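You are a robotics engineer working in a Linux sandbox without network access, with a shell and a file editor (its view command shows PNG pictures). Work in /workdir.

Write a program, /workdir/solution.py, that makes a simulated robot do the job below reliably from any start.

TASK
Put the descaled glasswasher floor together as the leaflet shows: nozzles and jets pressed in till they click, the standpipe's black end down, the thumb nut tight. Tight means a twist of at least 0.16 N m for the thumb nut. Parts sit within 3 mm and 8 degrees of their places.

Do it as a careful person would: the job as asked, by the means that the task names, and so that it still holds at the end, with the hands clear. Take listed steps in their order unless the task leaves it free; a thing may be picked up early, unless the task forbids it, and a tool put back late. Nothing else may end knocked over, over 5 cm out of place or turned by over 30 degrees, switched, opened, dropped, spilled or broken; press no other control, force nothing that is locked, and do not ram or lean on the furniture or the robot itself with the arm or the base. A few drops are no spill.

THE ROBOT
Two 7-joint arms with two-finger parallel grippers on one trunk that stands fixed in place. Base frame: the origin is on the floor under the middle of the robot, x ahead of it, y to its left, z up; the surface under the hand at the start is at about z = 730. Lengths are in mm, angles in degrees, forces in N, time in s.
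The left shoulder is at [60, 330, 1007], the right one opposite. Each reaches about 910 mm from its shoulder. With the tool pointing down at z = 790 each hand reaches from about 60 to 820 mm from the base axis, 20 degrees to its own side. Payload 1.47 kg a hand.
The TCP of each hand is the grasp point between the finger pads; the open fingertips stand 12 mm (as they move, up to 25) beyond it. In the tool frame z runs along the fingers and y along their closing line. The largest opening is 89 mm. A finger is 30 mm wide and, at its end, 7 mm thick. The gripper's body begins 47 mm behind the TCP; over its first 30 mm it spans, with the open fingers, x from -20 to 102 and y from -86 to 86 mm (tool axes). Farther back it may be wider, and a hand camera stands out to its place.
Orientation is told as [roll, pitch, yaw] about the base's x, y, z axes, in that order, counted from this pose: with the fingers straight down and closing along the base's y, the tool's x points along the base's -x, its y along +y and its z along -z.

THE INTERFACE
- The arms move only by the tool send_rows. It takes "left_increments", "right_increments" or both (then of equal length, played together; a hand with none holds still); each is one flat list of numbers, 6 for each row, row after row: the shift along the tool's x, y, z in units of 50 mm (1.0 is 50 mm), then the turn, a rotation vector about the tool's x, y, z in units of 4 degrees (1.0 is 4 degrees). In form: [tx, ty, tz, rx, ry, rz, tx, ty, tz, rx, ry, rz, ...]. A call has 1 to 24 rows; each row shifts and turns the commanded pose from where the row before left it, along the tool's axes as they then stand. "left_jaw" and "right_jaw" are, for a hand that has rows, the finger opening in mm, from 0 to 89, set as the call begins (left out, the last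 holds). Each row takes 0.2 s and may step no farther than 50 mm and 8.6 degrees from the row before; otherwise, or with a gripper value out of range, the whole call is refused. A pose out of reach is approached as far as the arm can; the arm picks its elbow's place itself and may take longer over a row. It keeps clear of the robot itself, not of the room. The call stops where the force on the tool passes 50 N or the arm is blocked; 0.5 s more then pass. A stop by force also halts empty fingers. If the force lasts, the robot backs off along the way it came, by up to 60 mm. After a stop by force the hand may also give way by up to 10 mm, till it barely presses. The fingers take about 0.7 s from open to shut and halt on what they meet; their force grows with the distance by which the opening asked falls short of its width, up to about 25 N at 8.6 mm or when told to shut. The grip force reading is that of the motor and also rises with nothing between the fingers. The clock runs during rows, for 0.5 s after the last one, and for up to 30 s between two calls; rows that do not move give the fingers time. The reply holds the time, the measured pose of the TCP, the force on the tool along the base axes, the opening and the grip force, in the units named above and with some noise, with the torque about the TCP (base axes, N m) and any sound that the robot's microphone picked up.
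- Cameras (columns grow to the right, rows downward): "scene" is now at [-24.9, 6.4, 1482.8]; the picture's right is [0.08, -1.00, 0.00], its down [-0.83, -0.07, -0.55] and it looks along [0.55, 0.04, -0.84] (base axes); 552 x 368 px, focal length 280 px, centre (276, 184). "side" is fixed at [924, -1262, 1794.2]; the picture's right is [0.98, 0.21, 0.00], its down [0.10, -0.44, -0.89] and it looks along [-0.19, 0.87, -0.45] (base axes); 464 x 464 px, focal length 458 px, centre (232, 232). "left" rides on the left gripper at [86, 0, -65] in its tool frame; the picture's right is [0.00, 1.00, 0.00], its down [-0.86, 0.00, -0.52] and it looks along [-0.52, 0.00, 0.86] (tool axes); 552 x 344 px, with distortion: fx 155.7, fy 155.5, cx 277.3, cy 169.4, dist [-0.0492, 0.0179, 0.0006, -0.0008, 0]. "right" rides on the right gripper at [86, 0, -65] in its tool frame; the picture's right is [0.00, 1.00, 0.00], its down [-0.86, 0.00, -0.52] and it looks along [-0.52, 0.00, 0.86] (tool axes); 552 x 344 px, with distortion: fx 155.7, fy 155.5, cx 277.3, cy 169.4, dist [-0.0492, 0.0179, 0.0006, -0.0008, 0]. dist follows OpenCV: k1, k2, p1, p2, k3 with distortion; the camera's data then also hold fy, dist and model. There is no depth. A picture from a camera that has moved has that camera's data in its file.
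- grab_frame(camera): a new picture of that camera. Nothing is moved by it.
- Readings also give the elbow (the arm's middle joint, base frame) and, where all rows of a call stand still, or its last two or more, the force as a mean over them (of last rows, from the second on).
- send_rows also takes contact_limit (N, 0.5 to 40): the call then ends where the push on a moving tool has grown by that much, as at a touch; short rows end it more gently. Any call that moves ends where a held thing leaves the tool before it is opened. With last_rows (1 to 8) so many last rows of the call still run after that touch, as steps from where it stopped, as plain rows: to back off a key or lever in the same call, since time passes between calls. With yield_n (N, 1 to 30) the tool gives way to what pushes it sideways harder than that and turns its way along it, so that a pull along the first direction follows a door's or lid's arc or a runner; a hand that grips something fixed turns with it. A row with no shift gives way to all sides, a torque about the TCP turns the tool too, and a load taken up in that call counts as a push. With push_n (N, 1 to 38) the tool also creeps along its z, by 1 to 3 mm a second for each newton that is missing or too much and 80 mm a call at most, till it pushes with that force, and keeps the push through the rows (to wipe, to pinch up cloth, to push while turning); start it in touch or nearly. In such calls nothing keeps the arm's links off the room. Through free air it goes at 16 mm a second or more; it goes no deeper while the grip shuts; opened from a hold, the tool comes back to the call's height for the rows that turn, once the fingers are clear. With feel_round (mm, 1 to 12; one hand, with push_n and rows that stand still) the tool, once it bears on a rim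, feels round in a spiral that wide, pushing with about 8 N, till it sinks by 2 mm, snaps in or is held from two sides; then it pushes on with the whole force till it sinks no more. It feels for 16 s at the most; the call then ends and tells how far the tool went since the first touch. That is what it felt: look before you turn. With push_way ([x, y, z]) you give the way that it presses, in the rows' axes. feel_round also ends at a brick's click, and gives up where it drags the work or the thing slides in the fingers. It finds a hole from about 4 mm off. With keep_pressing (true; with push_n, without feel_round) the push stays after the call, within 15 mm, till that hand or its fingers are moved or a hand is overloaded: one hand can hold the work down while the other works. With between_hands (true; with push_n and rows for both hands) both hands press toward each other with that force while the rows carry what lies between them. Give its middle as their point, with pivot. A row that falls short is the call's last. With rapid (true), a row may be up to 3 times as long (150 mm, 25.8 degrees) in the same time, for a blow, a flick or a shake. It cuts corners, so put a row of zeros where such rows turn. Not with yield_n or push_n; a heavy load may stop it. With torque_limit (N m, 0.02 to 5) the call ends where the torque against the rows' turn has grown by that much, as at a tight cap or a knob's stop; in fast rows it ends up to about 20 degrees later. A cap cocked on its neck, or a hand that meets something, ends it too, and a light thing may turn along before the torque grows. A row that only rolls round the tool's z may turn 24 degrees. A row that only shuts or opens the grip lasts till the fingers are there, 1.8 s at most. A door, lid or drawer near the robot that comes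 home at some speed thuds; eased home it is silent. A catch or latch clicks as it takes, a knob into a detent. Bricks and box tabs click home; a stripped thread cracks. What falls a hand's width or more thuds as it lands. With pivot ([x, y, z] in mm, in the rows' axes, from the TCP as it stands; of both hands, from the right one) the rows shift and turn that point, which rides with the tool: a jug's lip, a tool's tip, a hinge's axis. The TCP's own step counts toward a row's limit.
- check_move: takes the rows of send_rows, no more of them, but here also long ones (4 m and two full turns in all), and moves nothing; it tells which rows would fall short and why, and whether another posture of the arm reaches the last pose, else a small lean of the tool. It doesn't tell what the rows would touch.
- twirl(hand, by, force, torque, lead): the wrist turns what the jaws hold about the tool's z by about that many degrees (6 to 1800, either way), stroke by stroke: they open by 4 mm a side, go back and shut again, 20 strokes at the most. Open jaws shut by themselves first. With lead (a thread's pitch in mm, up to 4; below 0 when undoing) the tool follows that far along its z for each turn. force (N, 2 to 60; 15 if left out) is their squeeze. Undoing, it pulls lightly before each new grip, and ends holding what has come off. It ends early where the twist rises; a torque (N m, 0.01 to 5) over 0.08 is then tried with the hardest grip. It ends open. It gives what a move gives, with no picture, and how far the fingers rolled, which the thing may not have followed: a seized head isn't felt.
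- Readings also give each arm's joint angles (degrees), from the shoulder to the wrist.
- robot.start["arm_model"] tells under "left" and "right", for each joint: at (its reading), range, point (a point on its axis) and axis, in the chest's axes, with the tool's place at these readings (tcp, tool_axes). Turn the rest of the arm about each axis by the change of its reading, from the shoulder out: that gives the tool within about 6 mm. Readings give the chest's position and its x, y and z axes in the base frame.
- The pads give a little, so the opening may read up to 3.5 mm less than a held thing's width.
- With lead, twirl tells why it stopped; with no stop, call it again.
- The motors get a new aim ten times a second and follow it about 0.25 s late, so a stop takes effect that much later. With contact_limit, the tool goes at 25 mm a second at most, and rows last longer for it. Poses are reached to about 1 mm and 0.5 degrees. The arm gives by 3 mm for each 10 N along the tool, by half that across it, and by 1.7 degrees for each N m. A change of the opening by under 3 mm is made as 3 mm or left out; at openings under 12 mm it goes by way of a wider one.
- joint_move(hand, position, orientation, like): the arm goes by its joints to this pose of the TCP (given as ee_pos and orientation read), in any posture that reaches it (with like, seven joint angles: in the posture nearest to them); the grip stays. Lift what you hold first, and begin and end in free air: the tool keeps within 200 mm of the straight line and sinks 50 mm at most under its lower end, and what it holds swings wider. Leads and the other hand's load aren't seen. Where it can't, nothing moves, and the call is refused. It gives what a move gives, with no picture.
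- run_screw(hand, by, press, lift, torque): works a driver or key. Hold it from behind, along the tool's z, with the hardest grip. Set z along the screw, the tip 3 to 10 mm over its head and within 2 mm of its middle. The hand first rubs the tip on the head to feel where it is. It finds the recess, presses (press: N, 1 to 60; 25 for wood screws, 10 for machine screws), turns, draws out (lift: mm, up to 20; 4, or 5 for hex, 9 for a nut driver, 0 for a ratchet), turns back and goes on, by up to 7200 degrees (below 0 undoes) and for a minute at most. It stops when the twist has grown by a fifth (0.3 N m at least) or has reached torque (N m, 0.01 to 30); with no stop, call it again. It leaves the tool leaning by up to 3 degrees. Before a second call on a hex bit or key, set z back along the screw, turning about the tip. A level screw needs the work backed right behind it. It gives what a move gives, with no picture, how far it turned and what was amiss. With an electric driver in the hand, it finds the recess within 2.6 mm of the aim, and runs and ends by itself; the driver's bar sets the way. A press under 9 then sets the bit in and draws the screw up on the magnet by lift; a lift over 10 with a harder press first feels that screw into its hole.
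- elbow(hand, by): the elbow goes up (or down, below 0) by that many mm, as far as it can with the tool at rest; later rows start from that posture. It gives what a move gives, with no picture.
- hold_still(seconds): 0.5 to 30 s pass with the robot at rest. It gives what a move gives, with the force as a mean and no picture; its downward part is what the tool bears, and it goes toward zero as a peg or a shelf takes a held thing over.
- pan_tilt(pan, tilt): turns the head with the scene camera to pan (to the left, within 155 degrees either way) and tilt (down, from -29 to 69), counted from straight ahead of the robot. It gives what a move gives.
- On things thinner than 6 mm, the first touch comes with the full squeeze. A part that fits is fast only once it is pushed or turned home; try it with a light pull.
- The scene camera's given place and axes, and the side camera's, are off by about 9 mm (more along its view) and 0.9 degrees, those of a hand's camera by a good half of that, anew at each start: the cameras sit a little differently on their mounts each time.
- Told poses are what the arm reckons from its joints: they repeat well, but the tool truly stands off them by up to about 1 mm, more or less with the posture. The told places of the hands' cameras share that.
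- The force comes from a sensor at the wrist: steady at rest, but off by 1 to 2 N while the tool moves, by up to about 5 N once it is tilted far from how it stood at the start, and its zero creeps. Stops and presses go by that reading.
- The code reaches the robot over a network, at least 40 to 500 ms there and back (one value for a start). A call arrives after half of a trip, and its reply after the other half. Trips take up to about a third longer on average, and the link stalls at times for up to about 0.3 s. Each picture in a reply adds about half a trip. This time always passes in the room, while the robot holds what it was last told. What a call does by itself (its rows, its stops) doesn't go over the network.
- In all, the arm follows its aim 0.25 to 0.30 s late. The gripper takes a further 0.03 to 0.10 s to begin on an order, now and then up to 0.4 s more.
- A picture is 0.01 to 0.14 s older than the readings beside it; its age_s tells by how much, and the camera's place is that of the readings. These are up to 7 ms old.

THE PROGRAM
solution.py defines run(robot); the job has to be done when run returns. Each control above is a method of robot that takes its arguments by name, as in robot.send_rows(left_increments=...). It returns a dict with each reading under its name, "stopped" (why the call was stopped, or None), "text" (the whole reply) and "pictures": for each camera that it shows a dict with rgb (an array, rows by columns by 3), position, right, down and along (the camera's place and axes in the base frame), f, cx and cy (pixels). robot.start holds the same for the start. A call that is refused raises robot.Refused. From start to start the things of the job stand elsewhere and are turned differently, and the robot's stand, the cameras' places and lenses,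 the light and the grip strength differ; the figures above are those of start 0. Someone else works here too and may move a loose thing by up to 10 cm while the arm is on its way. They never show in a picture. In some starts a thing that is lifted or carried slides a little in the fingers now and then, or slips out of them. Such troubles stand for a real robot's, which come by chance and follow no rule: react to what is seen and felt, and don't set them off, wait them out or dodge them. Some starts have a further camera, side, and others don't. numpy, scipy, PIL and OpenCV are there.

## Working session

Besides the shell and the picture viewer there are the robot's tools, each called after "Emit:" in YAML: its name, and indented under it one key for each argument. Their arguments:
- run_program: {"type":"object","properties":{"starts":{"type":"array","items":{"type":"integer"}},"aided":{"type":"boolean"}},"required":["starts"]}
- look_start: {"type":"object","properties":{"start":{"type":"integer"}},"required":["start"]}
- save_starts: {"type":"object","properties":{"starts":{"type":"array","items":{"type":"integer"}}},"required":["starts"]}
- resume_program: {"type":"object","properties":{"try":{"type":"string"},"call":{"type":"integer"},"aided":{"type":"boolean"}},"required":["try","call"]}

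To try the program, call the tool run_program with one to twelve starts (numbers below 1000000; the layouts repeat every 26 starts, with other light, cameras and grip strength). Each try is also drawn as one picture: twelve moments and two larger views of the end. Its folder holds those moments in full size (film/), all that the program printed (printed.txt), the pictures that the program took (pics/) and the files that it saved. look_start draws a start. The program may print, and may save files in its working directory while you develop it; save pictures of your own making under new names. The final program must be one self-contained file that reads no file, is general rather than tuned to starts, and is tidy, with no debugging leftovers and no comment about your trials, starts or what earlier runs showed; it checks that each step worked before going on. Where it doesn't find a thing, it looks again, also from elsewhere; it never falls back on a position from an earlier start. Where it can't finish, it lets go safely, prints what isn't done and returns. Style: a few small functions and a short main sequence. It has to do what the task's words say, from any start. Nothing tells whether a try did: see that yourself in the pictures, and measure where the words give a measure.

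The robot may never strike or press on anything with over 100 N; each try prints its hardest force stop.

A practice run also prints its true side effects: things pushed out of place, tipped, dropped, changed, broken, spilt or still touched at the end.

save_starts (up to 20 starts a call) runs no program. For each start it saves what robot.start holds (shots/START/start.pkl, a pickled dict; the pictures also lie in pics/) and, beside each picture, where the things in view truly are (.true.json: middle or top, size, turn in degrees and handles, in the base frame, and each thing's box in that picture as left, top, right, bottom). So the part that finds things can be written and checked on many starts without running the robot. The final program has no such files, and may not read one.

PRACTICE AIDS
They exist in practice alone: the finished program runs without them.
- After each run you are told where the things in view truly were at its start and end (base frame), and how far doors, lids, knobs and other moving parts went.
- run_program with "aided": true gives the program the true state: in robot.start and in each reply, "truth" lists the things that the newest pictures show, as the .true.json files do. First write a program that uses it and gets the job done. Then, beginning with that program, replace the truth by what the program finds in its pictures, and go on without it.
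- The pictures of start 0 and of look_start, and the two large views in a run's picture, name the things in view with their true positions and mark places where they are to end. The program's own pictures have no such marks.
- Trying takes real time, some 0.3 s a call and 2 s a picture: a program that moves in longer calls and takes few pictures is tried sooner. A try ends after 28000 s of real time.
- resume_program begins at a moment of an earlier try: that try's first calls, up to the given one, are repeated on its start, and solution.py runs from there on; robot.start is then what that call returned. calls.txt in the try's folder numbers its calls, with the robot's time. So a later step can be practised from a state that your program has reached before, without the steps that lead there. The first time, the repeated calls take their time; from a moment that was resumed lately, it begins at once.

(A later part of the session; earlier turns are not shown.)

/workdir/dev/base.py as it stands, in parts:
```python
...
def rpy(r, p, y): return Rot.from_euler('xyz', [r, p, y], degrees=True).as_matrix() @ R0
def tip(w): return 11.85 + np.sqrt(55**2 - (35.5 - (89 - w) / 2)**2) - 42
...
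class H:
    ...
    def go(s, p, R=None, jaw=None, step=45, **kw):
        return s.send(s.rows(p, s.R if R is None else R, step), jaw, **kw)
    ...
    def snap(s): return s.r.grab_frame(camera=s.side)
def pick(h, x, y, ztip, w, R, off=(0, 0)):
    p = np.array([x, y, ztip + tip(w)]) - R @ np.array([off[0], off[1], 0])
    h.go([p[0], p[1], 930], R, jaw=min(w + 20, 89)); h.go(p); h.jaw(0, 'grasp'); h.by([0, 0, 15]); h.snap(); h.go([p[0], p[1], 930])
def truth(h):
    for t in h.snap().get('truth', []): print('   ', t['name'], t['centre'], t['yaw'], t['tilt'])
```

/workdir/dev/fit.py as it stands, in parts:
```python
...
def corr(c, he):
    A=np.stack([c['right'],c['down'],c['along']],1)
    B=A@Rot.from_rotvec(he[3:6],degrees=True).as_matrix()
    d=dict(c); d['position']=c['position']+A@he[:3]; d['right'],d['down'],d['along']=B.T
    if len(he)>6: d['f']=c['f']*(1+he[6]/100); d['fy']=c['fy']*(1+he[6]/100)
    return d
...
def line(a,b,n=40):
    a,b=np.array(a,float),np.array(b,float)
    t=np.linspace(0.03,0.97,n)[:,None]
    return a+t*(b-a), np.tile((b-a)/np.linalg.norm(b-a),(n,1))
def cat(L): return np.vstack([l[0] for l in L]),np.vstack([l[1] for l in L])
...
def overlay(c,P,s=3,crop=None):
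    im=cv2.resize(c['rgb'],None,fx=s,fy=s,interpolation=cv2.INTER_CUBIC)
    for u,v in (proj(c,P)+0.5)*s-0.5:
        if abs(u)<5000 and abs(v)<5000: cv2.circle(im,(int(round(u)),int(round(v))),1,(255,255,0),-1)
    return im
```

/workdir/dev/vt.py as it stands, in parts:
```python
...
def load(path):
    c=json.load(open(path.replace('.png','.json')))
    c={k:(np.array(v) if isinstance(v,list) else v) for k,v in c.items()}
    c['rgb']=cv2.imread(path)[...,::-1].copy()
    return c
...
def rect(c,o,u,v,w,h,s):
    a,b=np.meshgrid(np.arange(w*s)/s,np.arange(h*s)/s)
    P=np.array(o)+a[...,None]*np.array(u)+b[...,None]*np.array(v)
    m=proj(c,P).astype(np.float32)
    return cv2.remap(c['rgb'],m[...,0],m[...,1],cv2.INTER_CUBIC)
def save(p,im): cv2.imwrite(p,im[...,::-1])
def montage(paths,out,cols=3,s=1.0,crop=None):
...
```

View /workdir/runs/008_start0/film.png

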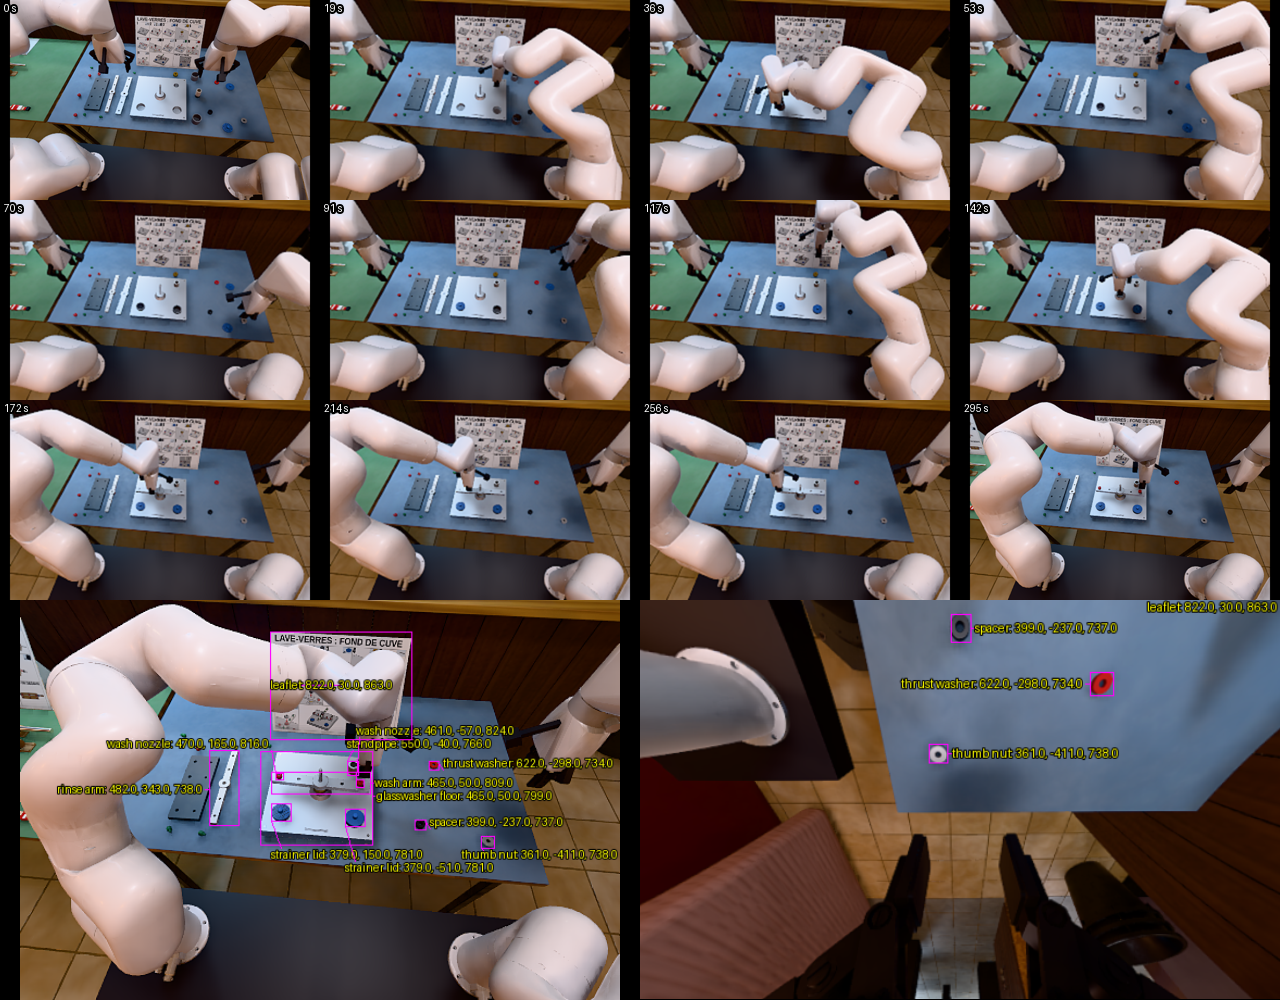

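```bash
cd /workdir/dev; python -c "
from vt import *
montage([f'../runs/008_start0/pics/{n}_left.png' for n in ('124','129','138','152','160','163','173','181','184')],'/tmp/a.png',3,2.0,crop=(170,100,390,300))"
```

```text
(no output)
```

View /tmp/a.png

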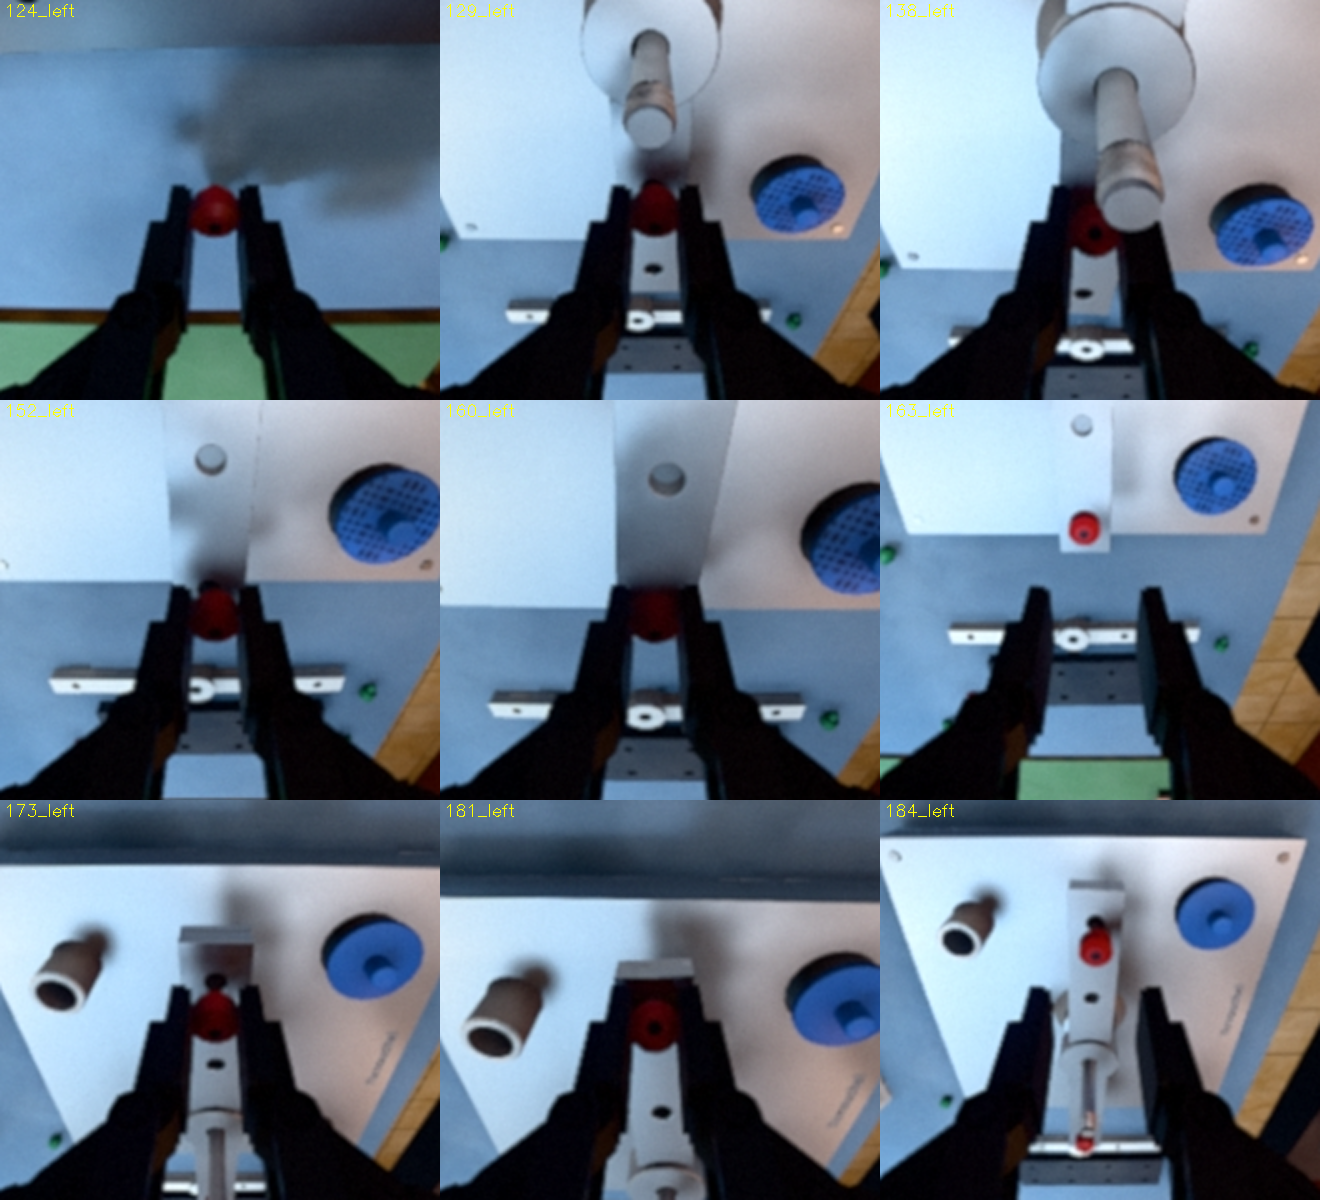

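```bash
cd /workdir/dev; cat > ex6.py <<'EOF'
def run(robot):
    L, R = H(robot, 'left'), H(robot, 'right')
    Rm = rpy(0, 0, 90)
    pick(L, 440, 533, 740, 18, Rm)
    d = 34.9   # tcp above stem bottom
    L.go([464.5, 109.3, 930]); L.go([464.5, 109.3, 814 + d + 6]); L.snap()
    for y0 in (109.3, 164.3):
      for dy in (5, 2, 1.3, 0.6, 0, -0.6, -1.3, -2):
        L.go([464.5, y0 + dy, 814 + d + 2])
        a = L.mp.copy()
        rep = L.go([464.5, y0 + dy, 814 + d - 16], step=0.8, contact_limit=2.5)
        print('PROBE', dy, a, L.mp, 'stem z', round(L.mp[2] - d, 1), rep['left_contact_force'], 'snap' in rep['text'])
        L.go([L.p[0], L.p[1], 814 + d + 2], step=5)
      L.snap(); truth(L)
EOF
cat base.py ex6.py > ../solution.py
```

```text
(no output)
```

Emit:
resume_program:
  try: "007_start0"
  call: 92
  aided: true

```text
start 0: the program ran to its end; ended at 279 s after 61 calls; force stops 0; side effects: gw nozzle0 is still touched; picture: runs/009_start0/film.png
truly, at the start (base frame, mm): glasswasher floor middle [465.0, 50.0, 799.0], turned -90.0 degrees; filter cup middle [341.0, -155.0, 750.0], turned -20.0 degrees; strainer lid middle [313.0, -319.0, 741.0], turned 163.0 degrees; filter cup middle [644.0, -157.0, 750.0], turned -60.0 degrees; strainer lid middle [592.0, -375.0, 741.0], turned 153.0 degrees; standpipe middle [507.0, -170.0, 759.0], turned 11.0 degrees; bearing bush middle [663.0, -34.0, 737.0], turned 78.0 degrees; wash arm middle [472.0, 266.0, 739.0], turned -3.0 degrees; spacer middle [399.0, -237.0, 737.0], turned 19.0 degrees; rinse arm middle [482.0, 343.0, 738.0], turned 1.0 degrees; thrust washer middle [622.0, -298.0, 734.0], turned -62.0 degrees; wash nozzle middle [440.0, 533.0, 740.0], turned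 162.0 degrees; wash nozzle middle [619.0, 470.0, 740.0], turned 173.0 degrees; wash nozzle middle [310.0, 503.0, 740.0], turned -26.0 degrees; wash nozzle middle [597.0, 524.0, 740.0], turned -41.0 degrees; rinse jet middle [314.0, 362.0, 737.0], turned -102.0 degrees
truly, at the end (base frame, mm): glasswasher floor middle [465.0, 50.0, 799.0], turned -90.0 degrees; filter cup middle [379.0, 150.0, 757.0], turned -19.0 degrees; strainer lid middle [379.0, 150.0, 781.0], turned 163.0 degrees; filter cup middle [380.0, -51.0, 757.0], turned -60.0 degrees; strainer lid middle [379.0, -51.0, 781.0], turned 155.0 degrees; standpipe middle [550.0, -40.0, 766.0], turned 12.0 degrees; wash arm middle [465.0, 49.0, 809.0], turned -80.0 degrees; spacer middle [399.0, -237.0, 737.0], turned 19.0 degrees; rinse arm middle [482.0, 343.0, 738.0], turned 1.0 degrees; thrust washer middle [622.0, -298.0, 734.0], turned -62.0 degrees; wash nozzle middle [464.0, 161.0, 825.0], turned 162.0 degrees; wash nozzle middle [310.0, 503.0, 740.0], turned -26.0 degrees; rinse jet middle [314.0, 362.0, 737.0], turned -102.0 degrees; rinse jet middle [653.0, 241.0, 737.0], turned 62.0 degrees; thumb nut middle [361.0, -411.0, 738.0], turned -83.0 degrees; nozzle holder middle [468.0, 430.0, 737.0], turned -89.0 degrees
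opped in row 13 (left hand): the force on the tool changed by as much as was asked; the commanded pose now lies on the row's line, as far along as the tool got"]
PROBE 0.6 [464.4 164.9 849.9] [464.5 164.8 842.5] stem z 807.6 [0.3, 0.6, 0.7] False
 l 260.0 [464.6 164.  842.4] [0.0, -0.1, 89.9] F [0.4, 0.7, 0.7] T [-0.1, 0.09, 0.01] w 18.0 24.9 J [12, 4, 10, 133, -1, 41, -66] ["stopped in row 15 (left hand): the force on the tool changed by as much as was asked; the commanded pose now lies on the row's line, as far along as the tool got"]
PROBE 0 [464.4 163.9 851.4] [464.6 164.  842.4] stem z 807.5 [0.4, 0.7, 0.7] False
 l 265.8 [464.2 164.  842.6] [0.0, -0.1, 89.9] F [0.8, 0.5, 0.6] T [-0.08, 0.12, 0.02] w 18.0 24.6 J [12, 4, 10, 133, -1, 41, -66] ["stopped in row 14 (left hand): the force on the tool changed by as much as was asked; the commanded pose now lies on the row's line, as far along as the tool got"]
PROBE -0.6 [464.5 163.9 850.4] [464.2 164.  842.6] stem z 807.7 [0.8, 0.5, 0.6] False
 l 271.6 [465.  163.1 842.6] [0.0, -0.1, 89.9] F [0.8, 0.5, 0.7] T [-0.07, 0.12, 0.02] w 18.0 24.6 J [12, 5, 10, 133, -1, 41, -66] ["stopped in row 14 (left hand): the force on the tool changed by as much as was asked; the commanded pose now lies on the row's line, as far along as the tool got"]
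PROBE -1.3 [465.1 163.2 850.1] [465.  163.1 842.6] stem z 807.7 [0.8, 0.5, 0.7] False
 l 277.1 [464.8 162.1 842.6] [0.0, -0.1, 89.9] F [0.7, 0.7, 0.7] T [-0.09, 0.11, 0.01] w 18.0 25.1 J [12, 5, 10, 133, -1, 41, -66] ["stopped in row 12 (left hand): the force on the tool changed by as much as was asked; the commanded pose now lies on the row's line, as far along as the tool got"]
PROBE -2 [465.  162.1 850.9] [464.8 162.1 842.6] stem z 807.7 [0.7, 0.7, 0.7] False
    glasswasher floor [465.0, 50.0, 799.0] -90.0 0
    filter cup [379.0, 150.0, 757.0] -19.0 0
    strainer lid [379.0, 150.0, 781.0] 163.0 0
    filter cup [380.0, -51.0, 757.0] -60.0 0
    strainer lid [379.0, -51.0, 781.0] 155.0 0
    standpipe [550.0, -40.0, 766.0] 12.0 0
    wash arm [465.0, 49.0, 809.0] -80.0 0
    spacer [399.0, -237.0, 737.0] 19.0 0
    rinse arm [482.0, 343.0, 738.0] 1.0 0
    thrust washer [622.0, -298.0, 734.0] -62.0 0
    wash nozzle [464.0, 161.0, 825.0] 162.0 1
    wash nozzle [310.0, 503.0, 740.0] -26.0 0
    rinse jet [314.0, 362.0, 737.0] -102.0 90
    rinse jet [653.0, 241.0, 737.0] 62.0 90
    thumb nut [361.0, -411.0, 738.0] -83.0 0
    nozzle holder [468.0, 430.0, 737.0] -89.0 0
```

```bash
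cd /workdir; grep 'PROBE\|grasp\|wash arm' runs/009_start0/printed.txt | cut -c1-200
```

```text
grasp l 185.3 [441.4 533.9 765.4] [0.0, 0.1, 89.9] F [0.3, 0.3, -0.2] T [-0.05, 0.07, 0.02] w 18.0 24.7 J [-9, 15, -17, 136, 9, 28, -125] 
PROBE 5 [463.9 113.7 850.6] [463.7 113.8 846.2] stem z 811.3 [0.3, 0.3, 0.3] False
PROBE 2 [465.3 111.3 851. ] [465.3 111.2 846.6] stem z 811.7 [0.4, 0.3, 0.6] False
PROBE 1.3 [464.2 109.9 850.8] [464.5 110.2 846.3] stem z 811.4 [0.2, 0.6, 0.3] False
PROBE 0.6 [464.5 110.  851.2] [464.9 109.9 846.5] stem z 811.6 [0.3, 0.5, 0.5] False
PROBE 0 [464.1 110.  850.8] [464.9 109.9 846.4] stem z 811.5 [0.3, 0.5, 0.4] False
PROBE -0.6 [463.6 108.7 850.9] [464.4 108.4 846.5] stem z 811.6 [0.4, 0.4, 0.5] False
PROBE -1.3 [464.5 107.4 851.1] [464.8 108.1 846.4] stem z 811.5 [0.4, 0.5, 0.4] False
PROBE -2 [464.1 106.9 850.5] [465.1 106.8 846.6] stem z 811.7 [0.4, 0.5, 0.3] False
    wash arm [465.0, 49.0, 809.0] -84.0 0
PROBE 5 [464.1 169.2 850.7] [465.  169.3 842. ] stem z 807.1 [0.3, 0.6, 0.5] False
PROBE 2 [464.9 166.  850.5] [464.7 166.1 842.2] stem z 807.3 [0.5, 0.6, 0.8] False
PROBE 1.3 [464.4 166.  850.5] [465.  166.  842.3] stem z 807.4 [0.2, 0.6, 0.7] False
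PROBE 0.6 [464.4 164.9 849.9] [464.5 164.8 842.5] stem z 807.6 [0.3, 0.6, 0.7] False
PROBE 0 [464.4 163.9 851.4] [464.6 164.  842.4] stem z 807.5 [0.4, 0.7, 0.7] False
PROBE -0.6 [464.5 163.9 850.4] [464.2 164.  842.6] stem z 807.7 [0.8, 0.5, 0.6] False
PROBE -1.3 [465.1 163.2 850.1] [465.  163.1 842.6] stem z 807.7 [0.8, 0.5, 0.7] False
PROBE -2 [465.  162.1 850.9] [464.8 162.1 842.6] stem z 807.7 [0.7, 0.7, 0.7] False
    wash arm [465.0, 49.0, 809.0] -80.0 0
```

```bash
cd /workdir/dev; ls ../shots/3 ../shots/3/pics; python -c "
from vt import *
import glob
ims=[]
for s in range(26):
    c=load(sorted(glob.glob(f'../shots/{s}/pics/*_scene.png'))[0])
    im=rect(c,[950,750,730],[0,-1,0],[-1,0,0],1500,750,1) 
    im=cv2.resize(im,None,fx=0.3,fy=0.3,interpolation=cv2.INTER_AREA); cv2.putText(im,str(s),(4,20),0,0.7,(255,255,0),2); ims.append(im)
ims+= [ims[0]*0]*2
save('/tmp/a.png',np.vstack([np.hstack(ims[i:i+4]) for i in range(0,28,4)]))
"
```

```text
../shots/3:
pics
start.pkl

../shots/3/pics:
000_left.json
000_left.png
000_left.true.json
000_right.json
000_right.png
000_right.true.json
000_scene.json
000_scene.png
000_scene.true.json
```

View /tmp/a.png

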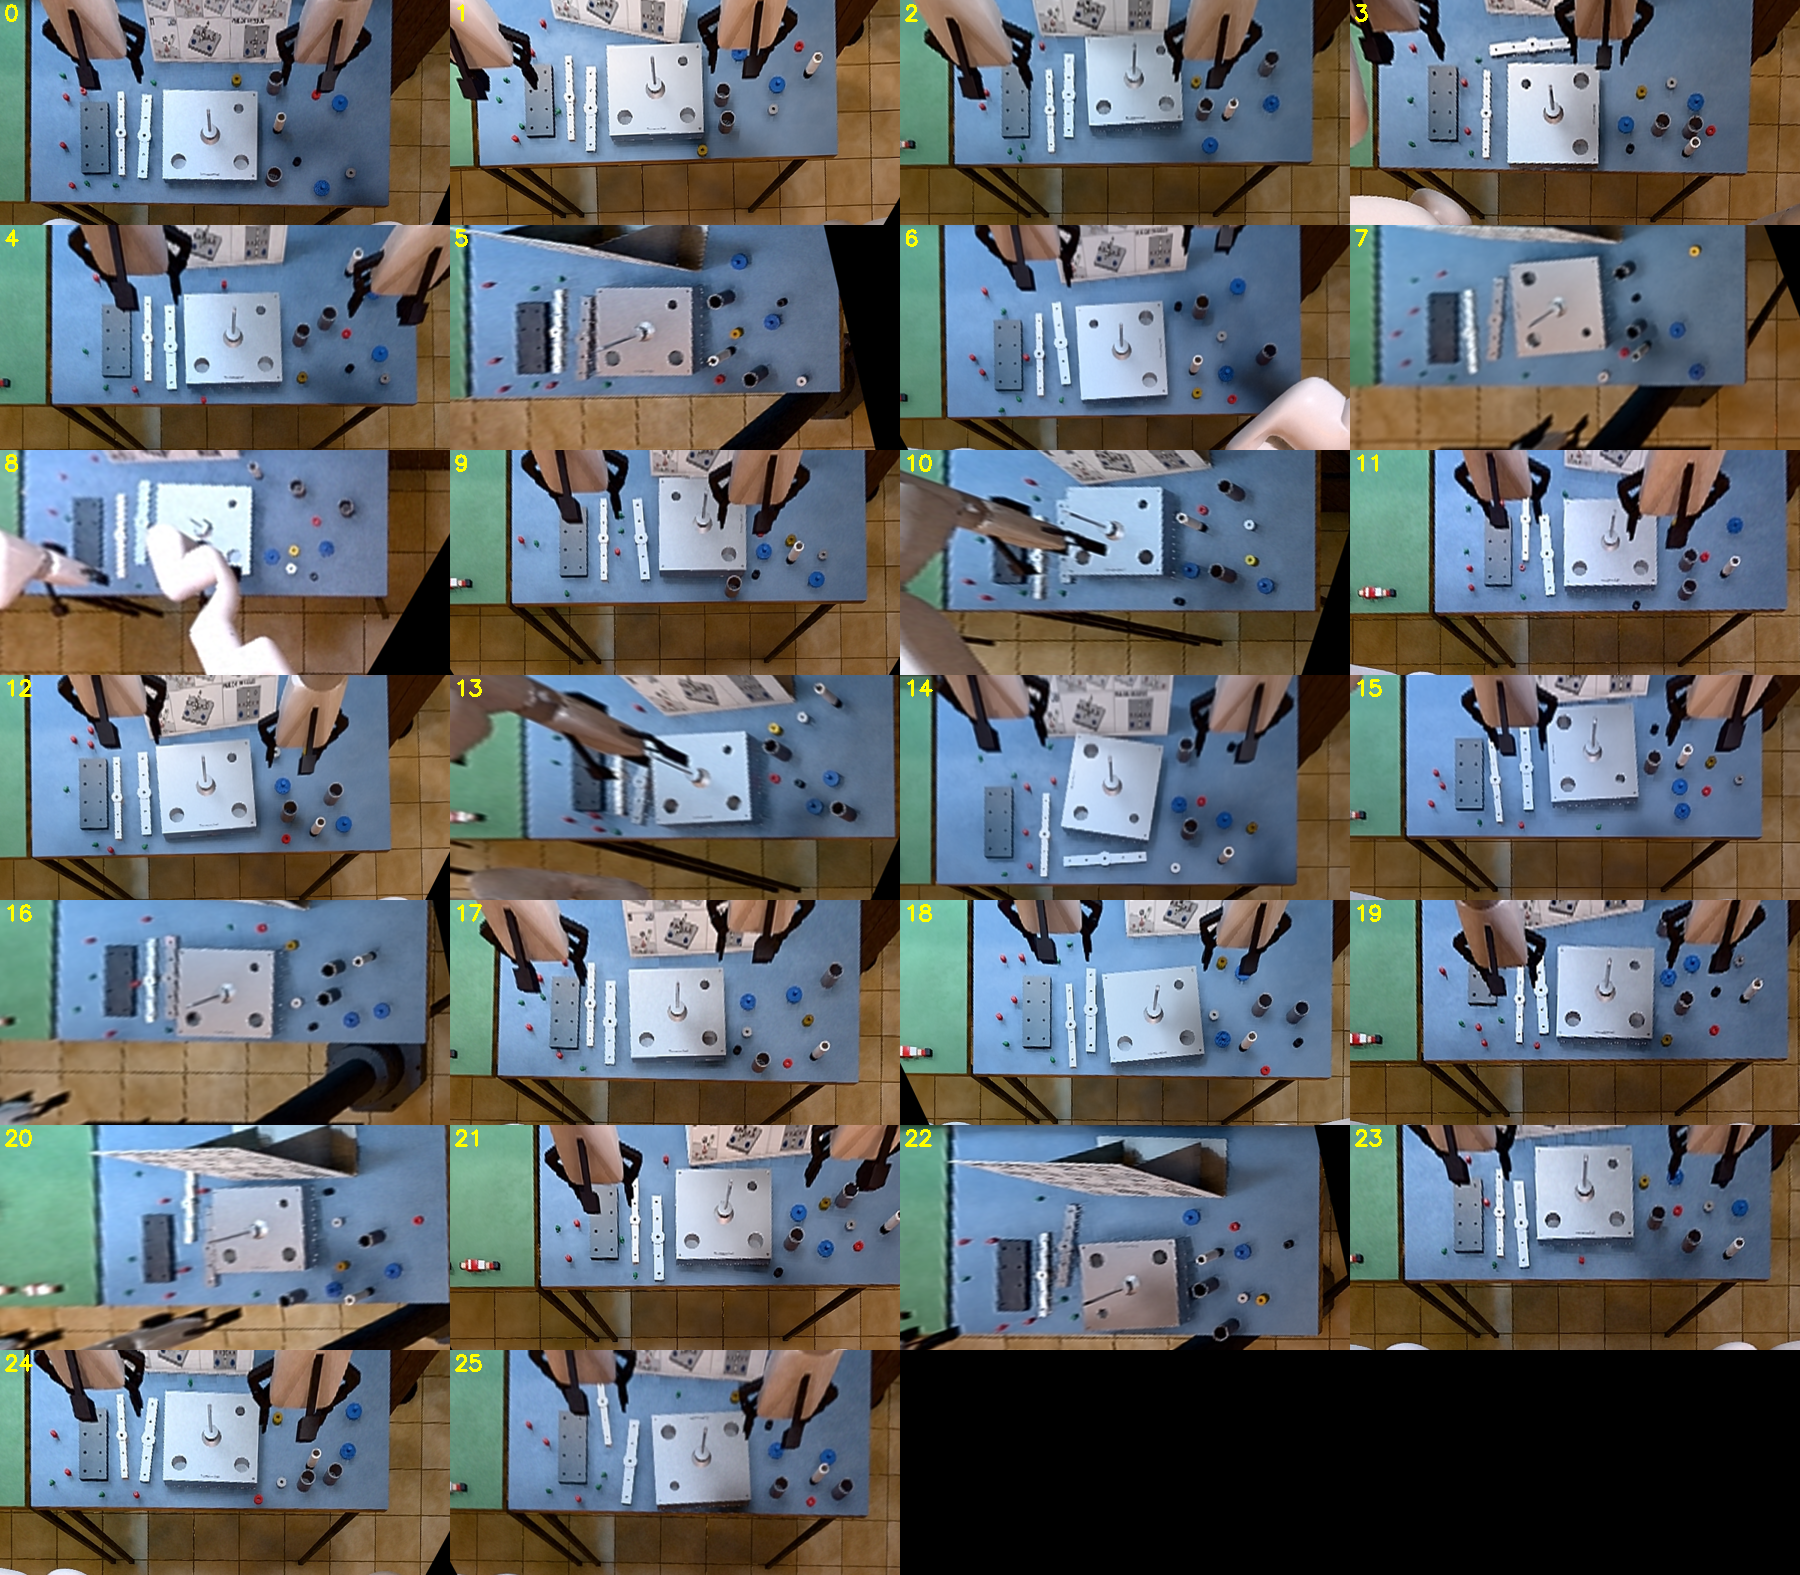

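```bash
cd /workdir/dev; ls /tmp/*.npy /tmp/*.pkl; python -c "
import numpy as np, pickle, json
print(np.load('/tmp/he_left.npy'), np.load('/tmp/he_right.npy'))
s=pickle.load(open('../shots/0/start.pkl','rb'))
print(s.keys()); print(json.dumps(s['arm_model'],default=lambda o:o.tolist())[:2600])
print({k:v for k,v in s['pictures']['left'].items() if k!='rgb'})
"; cat ../runs/008_start0/pics/129_left.json; grep -o 'glasswasher floor[^;]*' ../alltruth.txt | head -3; head -c 1500 ../alltruth.txt
```

```text
/tmp/V.pkl
/tmp/he_left.npy
/tmp/he_right.npy
[ 2.80648726e-01 -1.22253324e+00  1.94170976e+00 -3.80812471e-01
 -3.23858700e-02 -2.73395860e-01  3.01658615e-01  4.64302213e+02
  5.01404019e+01 -8.99320610e+01  9.92857899e+01 -8.46531923e+01
  2.46142494e+01  8.93974699e+01  8.42812373e+01  1.47002787e+01
  3.14900744e+01  1.50006173e+02  1.40001664e+02] [-1.64368348e+00 -4.56062640e+00  4.08580425e+00  1.77927241e-02
  1.55280105e-01  4.46297350e-01  9.06856947e-02  4.64342749e+02
  4.92766005e+01 -9.00716490e+01  9.97830128e+01 -8.49374435e+01
  2.45579921e+01  8.95497819e+01  8.48501515e+01  1.53047248e+01
  3.17679625e+01  1.50278809e+02  1.40024104e+02]
dict_keys(['stopped', 'text', 'clock', 'left_ee_pos', 'left_orientation', 'left_contact_force', 'left_ft_torque', 'left_opening', 'left_grasp_force', 'left_joint angles', 'left_elbow', 'right_ee_pos', 'right_orientation', 'right_contact_force', 'right_ft_torque', 'right_opening', 'right_grasp_force', 'right_joint angles', 'right_elbow', 'chest position', 'chest axes', 'head pan, tilt', 'pictures', 'arm_model'])
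{"left": {"at": [37.04, -24.56, -16.75, 128.36, -7.12, 75.38, -156.52], "range": [[-175.0, 175.0], [-116.0, 118.0], [-175.0, 175.0], [-3.0, 181.0], [-175.0, 175.0], [-95.0, 178.0], [-175.0, 175.0]], "point": [[60.0, 330.0, 0.0], [60.0, 330.0, 0.0], [-37.2, 403.3, 266.5], [8.4, 387.9, 287.4], [333.9, 256.6, 275.3], [333.9, 256.6, 275.3], [403.6, 226.3, 178.3]], "axis": [[0.0, 0.0, -1.0], [0.6024, 0.7982, 0.0], [0.3317, -0.2503, -0.9096], [0.3676, 0.9222, -0.1198], [-0.8871, 0.3864, 0.2525], [0.3994, 0.9168, 0.0002], [0.0, -0.0002, 1.0]], "slides": [false, false, false, false, false, false, false], "tcp": [403.6, 226.3, 28.5], "tool_axes": [[-1.0, 0.0011, 0.0], [0.0011, 1.0, 0.0002], [0.0, 0.0002, -1.0]]}, "right": {"at": [82.41, -24.72, -51.08, 124.78, -19.94, 72.46, -139.77], "range": [[-175.0, 175.0], [-116.0, 118.0], [-175.0, 175.0], [-3.0, 181.0], [-175.0, 175.0], [-95.0, 178.0], [-175.0, 175.0]], "point": [[60.0, -330.0, 0.0], [60.0, -330.0, 0.0], [43.8, -451.4, 266.2], [88.3, -427.1, 279.9], [371.1, -221.9, 245.8], [371.1, -221.9, 245.8], [429.0, -172.8, 148.7]], "axis": [[0.0, 0.0, 1.0], [-0.9912, 0.1321, 0.0], [-0.0553, -0.4145, 0.9084], [-0.5293, 0.7836, 0.3253], [0.7269, 0.6166, -0.3025], [-0.6468, 0.7626, 0.0003], [-0.001, -0.0005, -1.0]], "slides": [false, false, false, false, false, false, false], "tcp": [428.8, -172.8, -1.1], "tool_axes": [[-1.0, -0.0012, 0.001], [-0.0012, 1.0, -0.0005], [-0.001, -0.0005, -1.0]]}}
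{'position': array([ 316.8,  226.6, 1100.1]), 'right': array([2.e-03, 1.e+00, 3.e-04]), 'down': array([ 0.8564, -0.0019,  0.5163]), 'along': array([ 5.163e-01, -7.000e-04, -8.564e-01]), 'f': 155.7, 'cx': 277.3, 'cy': 169.4, 'fy': 155.5, 'dist': array([-0.0492,  0.0179,  0.0006, -0.0008,  0.    ]), 'model': 'radial', 'age_s': 0.021}
{"position": [463.3, 23.1, 918.4], "right": [-1.0, 0.0032, 0.0014], "down": [0.0035, 0.8548, 0.5189], "along": [0.0004, 0.5189, -0.8548], "f": 155.7, "cx": 277.3, "cy": 169.4, "fy": 155.5, "dist": [-0.0492, 0.0179, 0.0006, -0.0008, 0], "model": "radial", "age_s": 0.017}glasswasher floor [465, 50, 799] [300, 280, 138] -90 0 
glasswasher floor [615, 50, 799] [300, 280, 138] -90 0 
glasswasher floor [658, -9, 799] [300, 280, 138] -88 0 
== 0
   bearing bush [663, -34, 737] [32, 32, 15] 78 0 
   filter cup [341, -155, 750] [48, 48, 40] -20 0 
   filter cup [644, -157, 750] [48, 48, 40] -60 0 
   glasswasher floor [465, 50, 799] [300, 280, 138] -90 0 
   rinse arm [482, 343, 738] [270, 34, 17] 1 0 
   rinse jet [314, 362, 737] [14, 14, 20] -102 90 
   spacer [399, -237, 737] [26, 26, 14] 19 0 
   standpipe [507, -170, 759] [30, 30, 58] 11 0 
   strainer lid [313, -319, 741] [52, 52, 23] 163 0 
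   strainer lid [592, -375, 741] [52, 52, 23] 153 0 
   thrust washer [622, -298, 734] [29, 29, 8] -62 0 
   wash arm [472, 266, 739] [270, 44, 18] -3 0 
   wash nozzle [310, 503, 740] [18, 18, 20] -26 0 
   wash nozzle [440, 533, 740] [18, 18, 20] 162 0 
   wash nozzle [597, 524, 740] [18, 18, 20] -41 0 
   wash nozzle [619, 470, 740] [18, 18, 20] 173 180 
== 1
   bearing bush [432, -98, 737] [32, 32, 15] -155 0 
   filter cup [512, -177, 750] [48, 48, 40] 142 0 
   filter cup [601, -165, 750] [48, 48, 40] 7 0 
   glasswasher floor [615, 50, 799] [300, 280, 138] -90 0 
   rinse arm [615, 333, 738] [270, 34, 17] 0 0 
   rinse jet [533, 499, 737] [14, 14, 20] 126 90 
   spacer [774, -134, 737] [26, 26, 14] 13 0 
   standpipe [675, -452, 759] [30, 30, 58] 82 0 
   strainer lid [638, -349, 741] [52, 52, 23] 43 0 
   strainer lid [747, -227, 741] [52, 52, 23] 22 0 
   thrust washer [763, -425, 734] [29, 29, 8] 155 0 
   wash arm [576, 264, 739] [270, 44, 18] -2 0 
   wash nozzle [488, 517, 740] [18, 18, 20] 75 0 
   wash noz
```

View /workdir/runs/008_start0/pics/152_left.png

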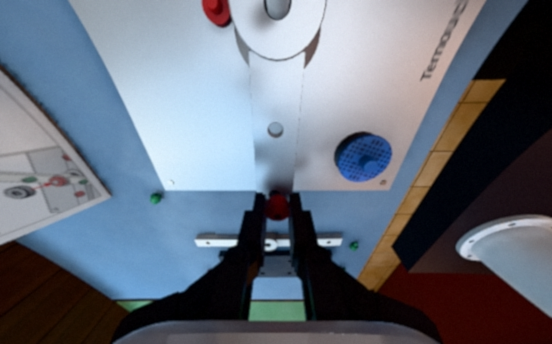

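```bash
cd /workdir/dev; cat > t5.py <<'EOF'
from fit import *
from base import tip
he=np.load('/tmp/he_left.npy')[:6]
def toolframe(c):
    s,k=0.5163,0.8564
    y=c['right']; z=k*c['along']-s*c['down']; x=np.cross(y,z)
    R=np.stack([x,y,z],1); return c['position']-R@[86.4,0,-64.2],R
out=[]
for f,w in (('../runs/008_start0/pics/000_left.png',88.9),('../runs/008_start0/pics/163_left.png',32.1),('../runs/008_start0/pics/152_left.png',17.7)):
    c=load(f); p,R=toolframe(c); c=corr(c,he); t=tip(w); L=[]
    for s in (1,-1):
        a=s*w/2; b=s*(w/2+7)
        L+=[line([15,a,t],[15,b,t],4),line([15,a,t],[-15,a,t],8),line([-15,a,t],[-15,a,t-40],10),line([15,b,t],[15,b,t-12],4),line([15,a,t],[15,a,t-40],10),line([15,s*(w/2+12),t-12],[15,s*(w/2+12),t-35],6),line([15,s*(w/2+12),t-35],[15,s*(w/2+41),t-61],10)]
    P=cat(L)[0]@R.T+p
    c['rgb']=(255*(c['rgb']/255.)**0.55).astype(np.uint8)
    im=overlay(c,P,5); out.append(im[170*5:344*5,120*5:440*5])
save('/tmp/a.png',cv2.resize(np.vstack(out),None,fx=0.7,fy=0.7,interpolation=cv2.INTER_AREA))
EOF
python t5.py
```

```text
Traceback (most recent call last):
  File "/workdir/dev/t5.py", line 10, in <module>
    c=load(f); p,R=toolframe(c); c=corr(c,he); t=tip(w); L=[]
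  File "/workdir/dev/vt.py", line 3, in load
    c=json.load(open(path.replace('.png','.json')))
                ~~~~^^^^^^^^^^^^^^^^^^^^^^^^^^^^^^
FileNotFoundError: [Errno 2] No such file or directory: '../runs/008_start0/pics/000_left.json'
```

View /tmp/a.png

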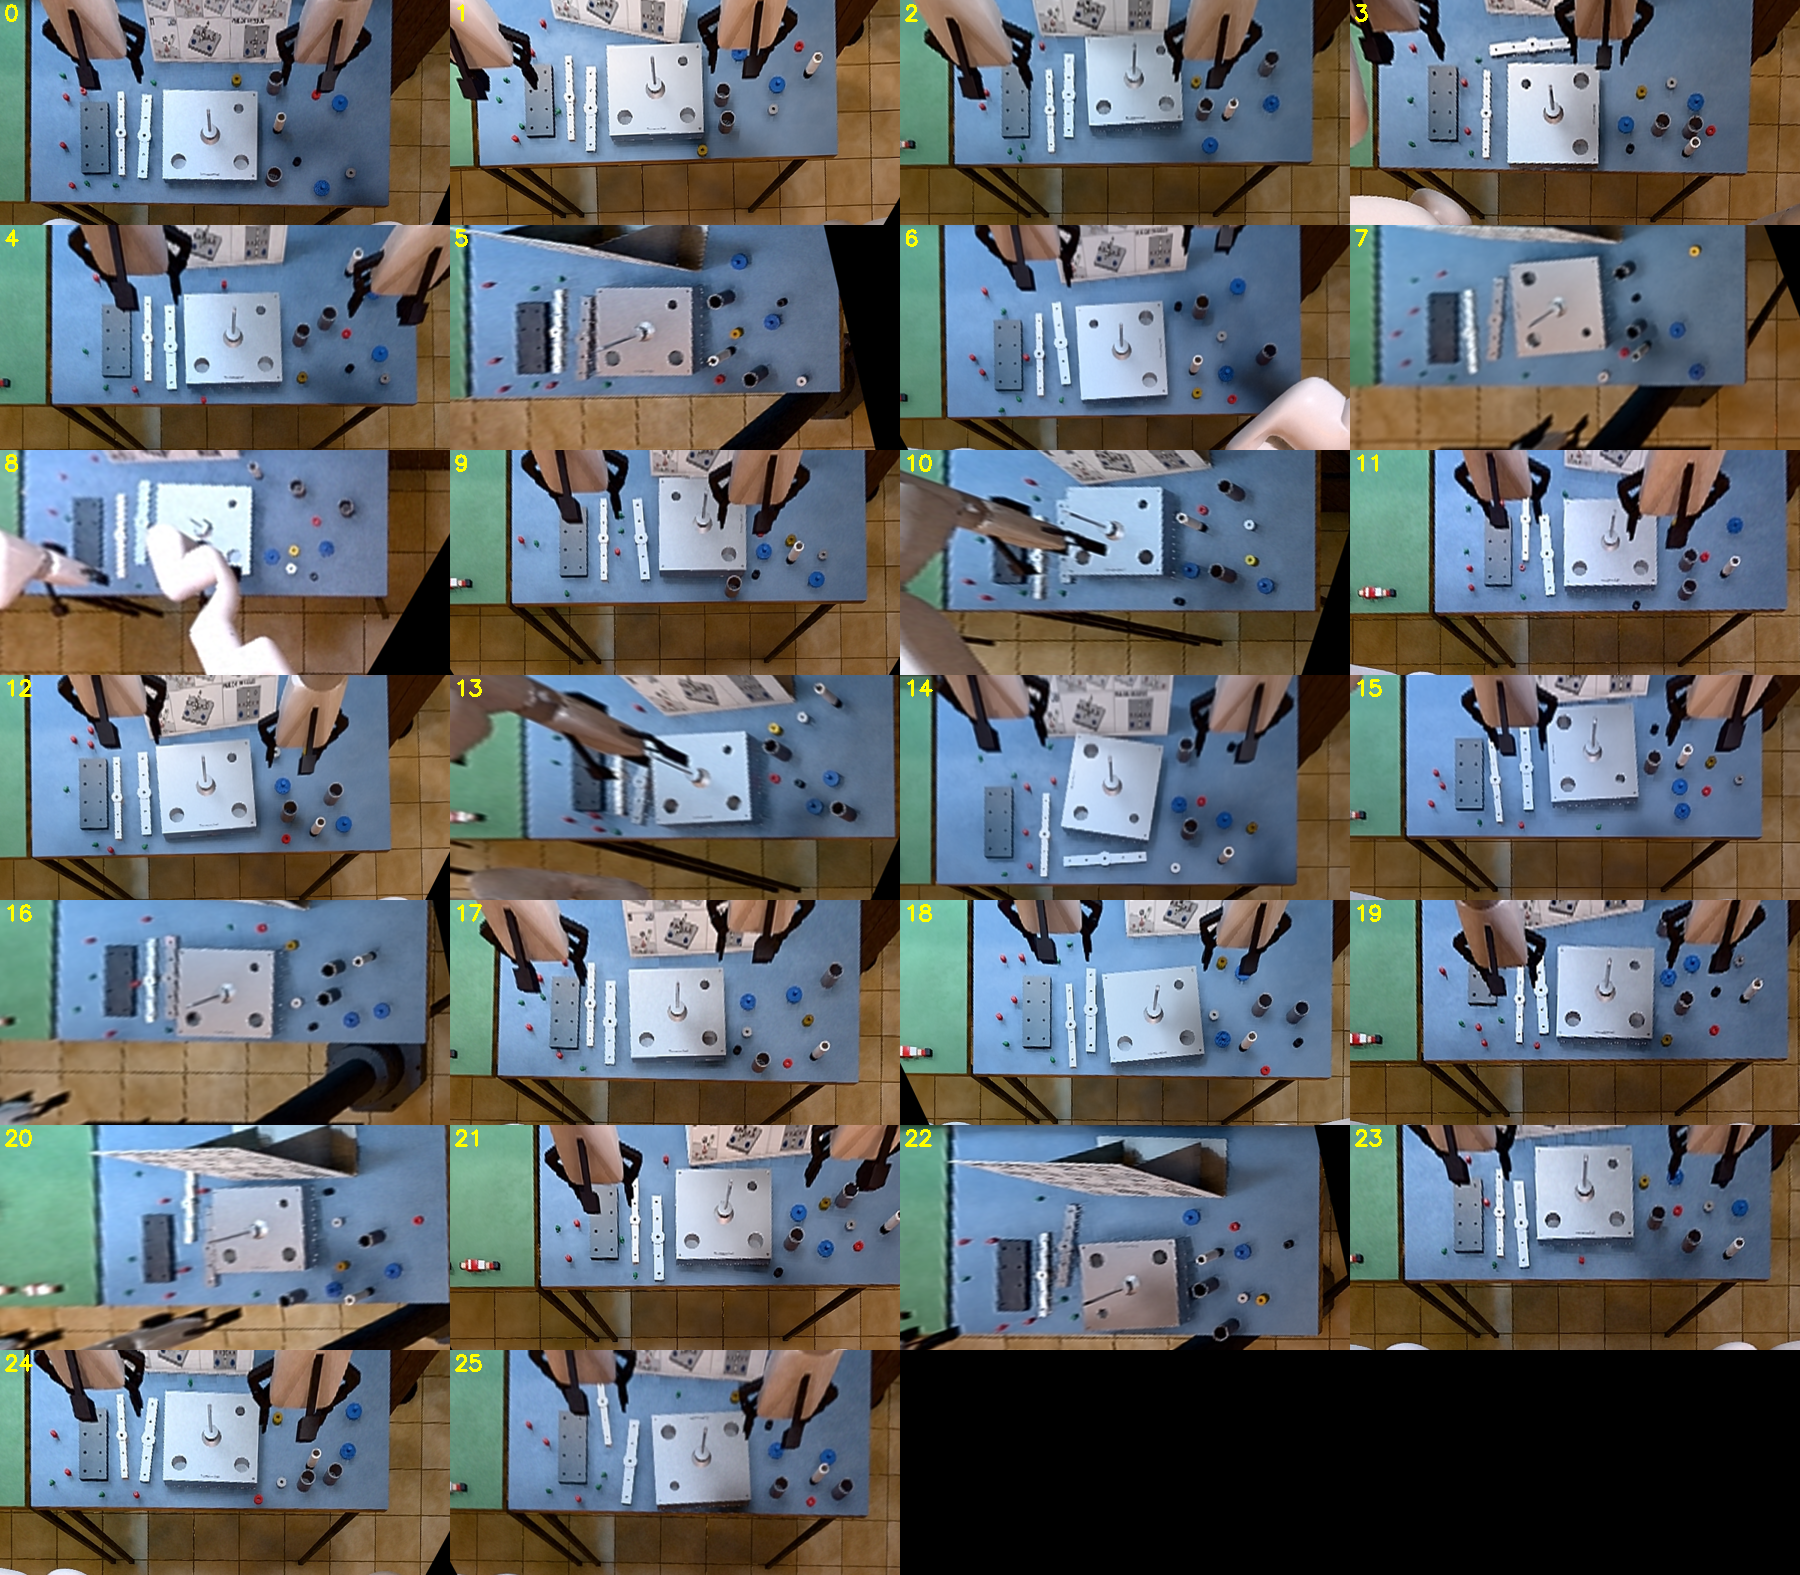

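```bash
cd /workdir/dev; rm /tmp/a.png; sed -i 's#008_start0/pics/000_left#007_start0/pics/000_left#' t5.py; python t5.py
```

```text
(no output)
```

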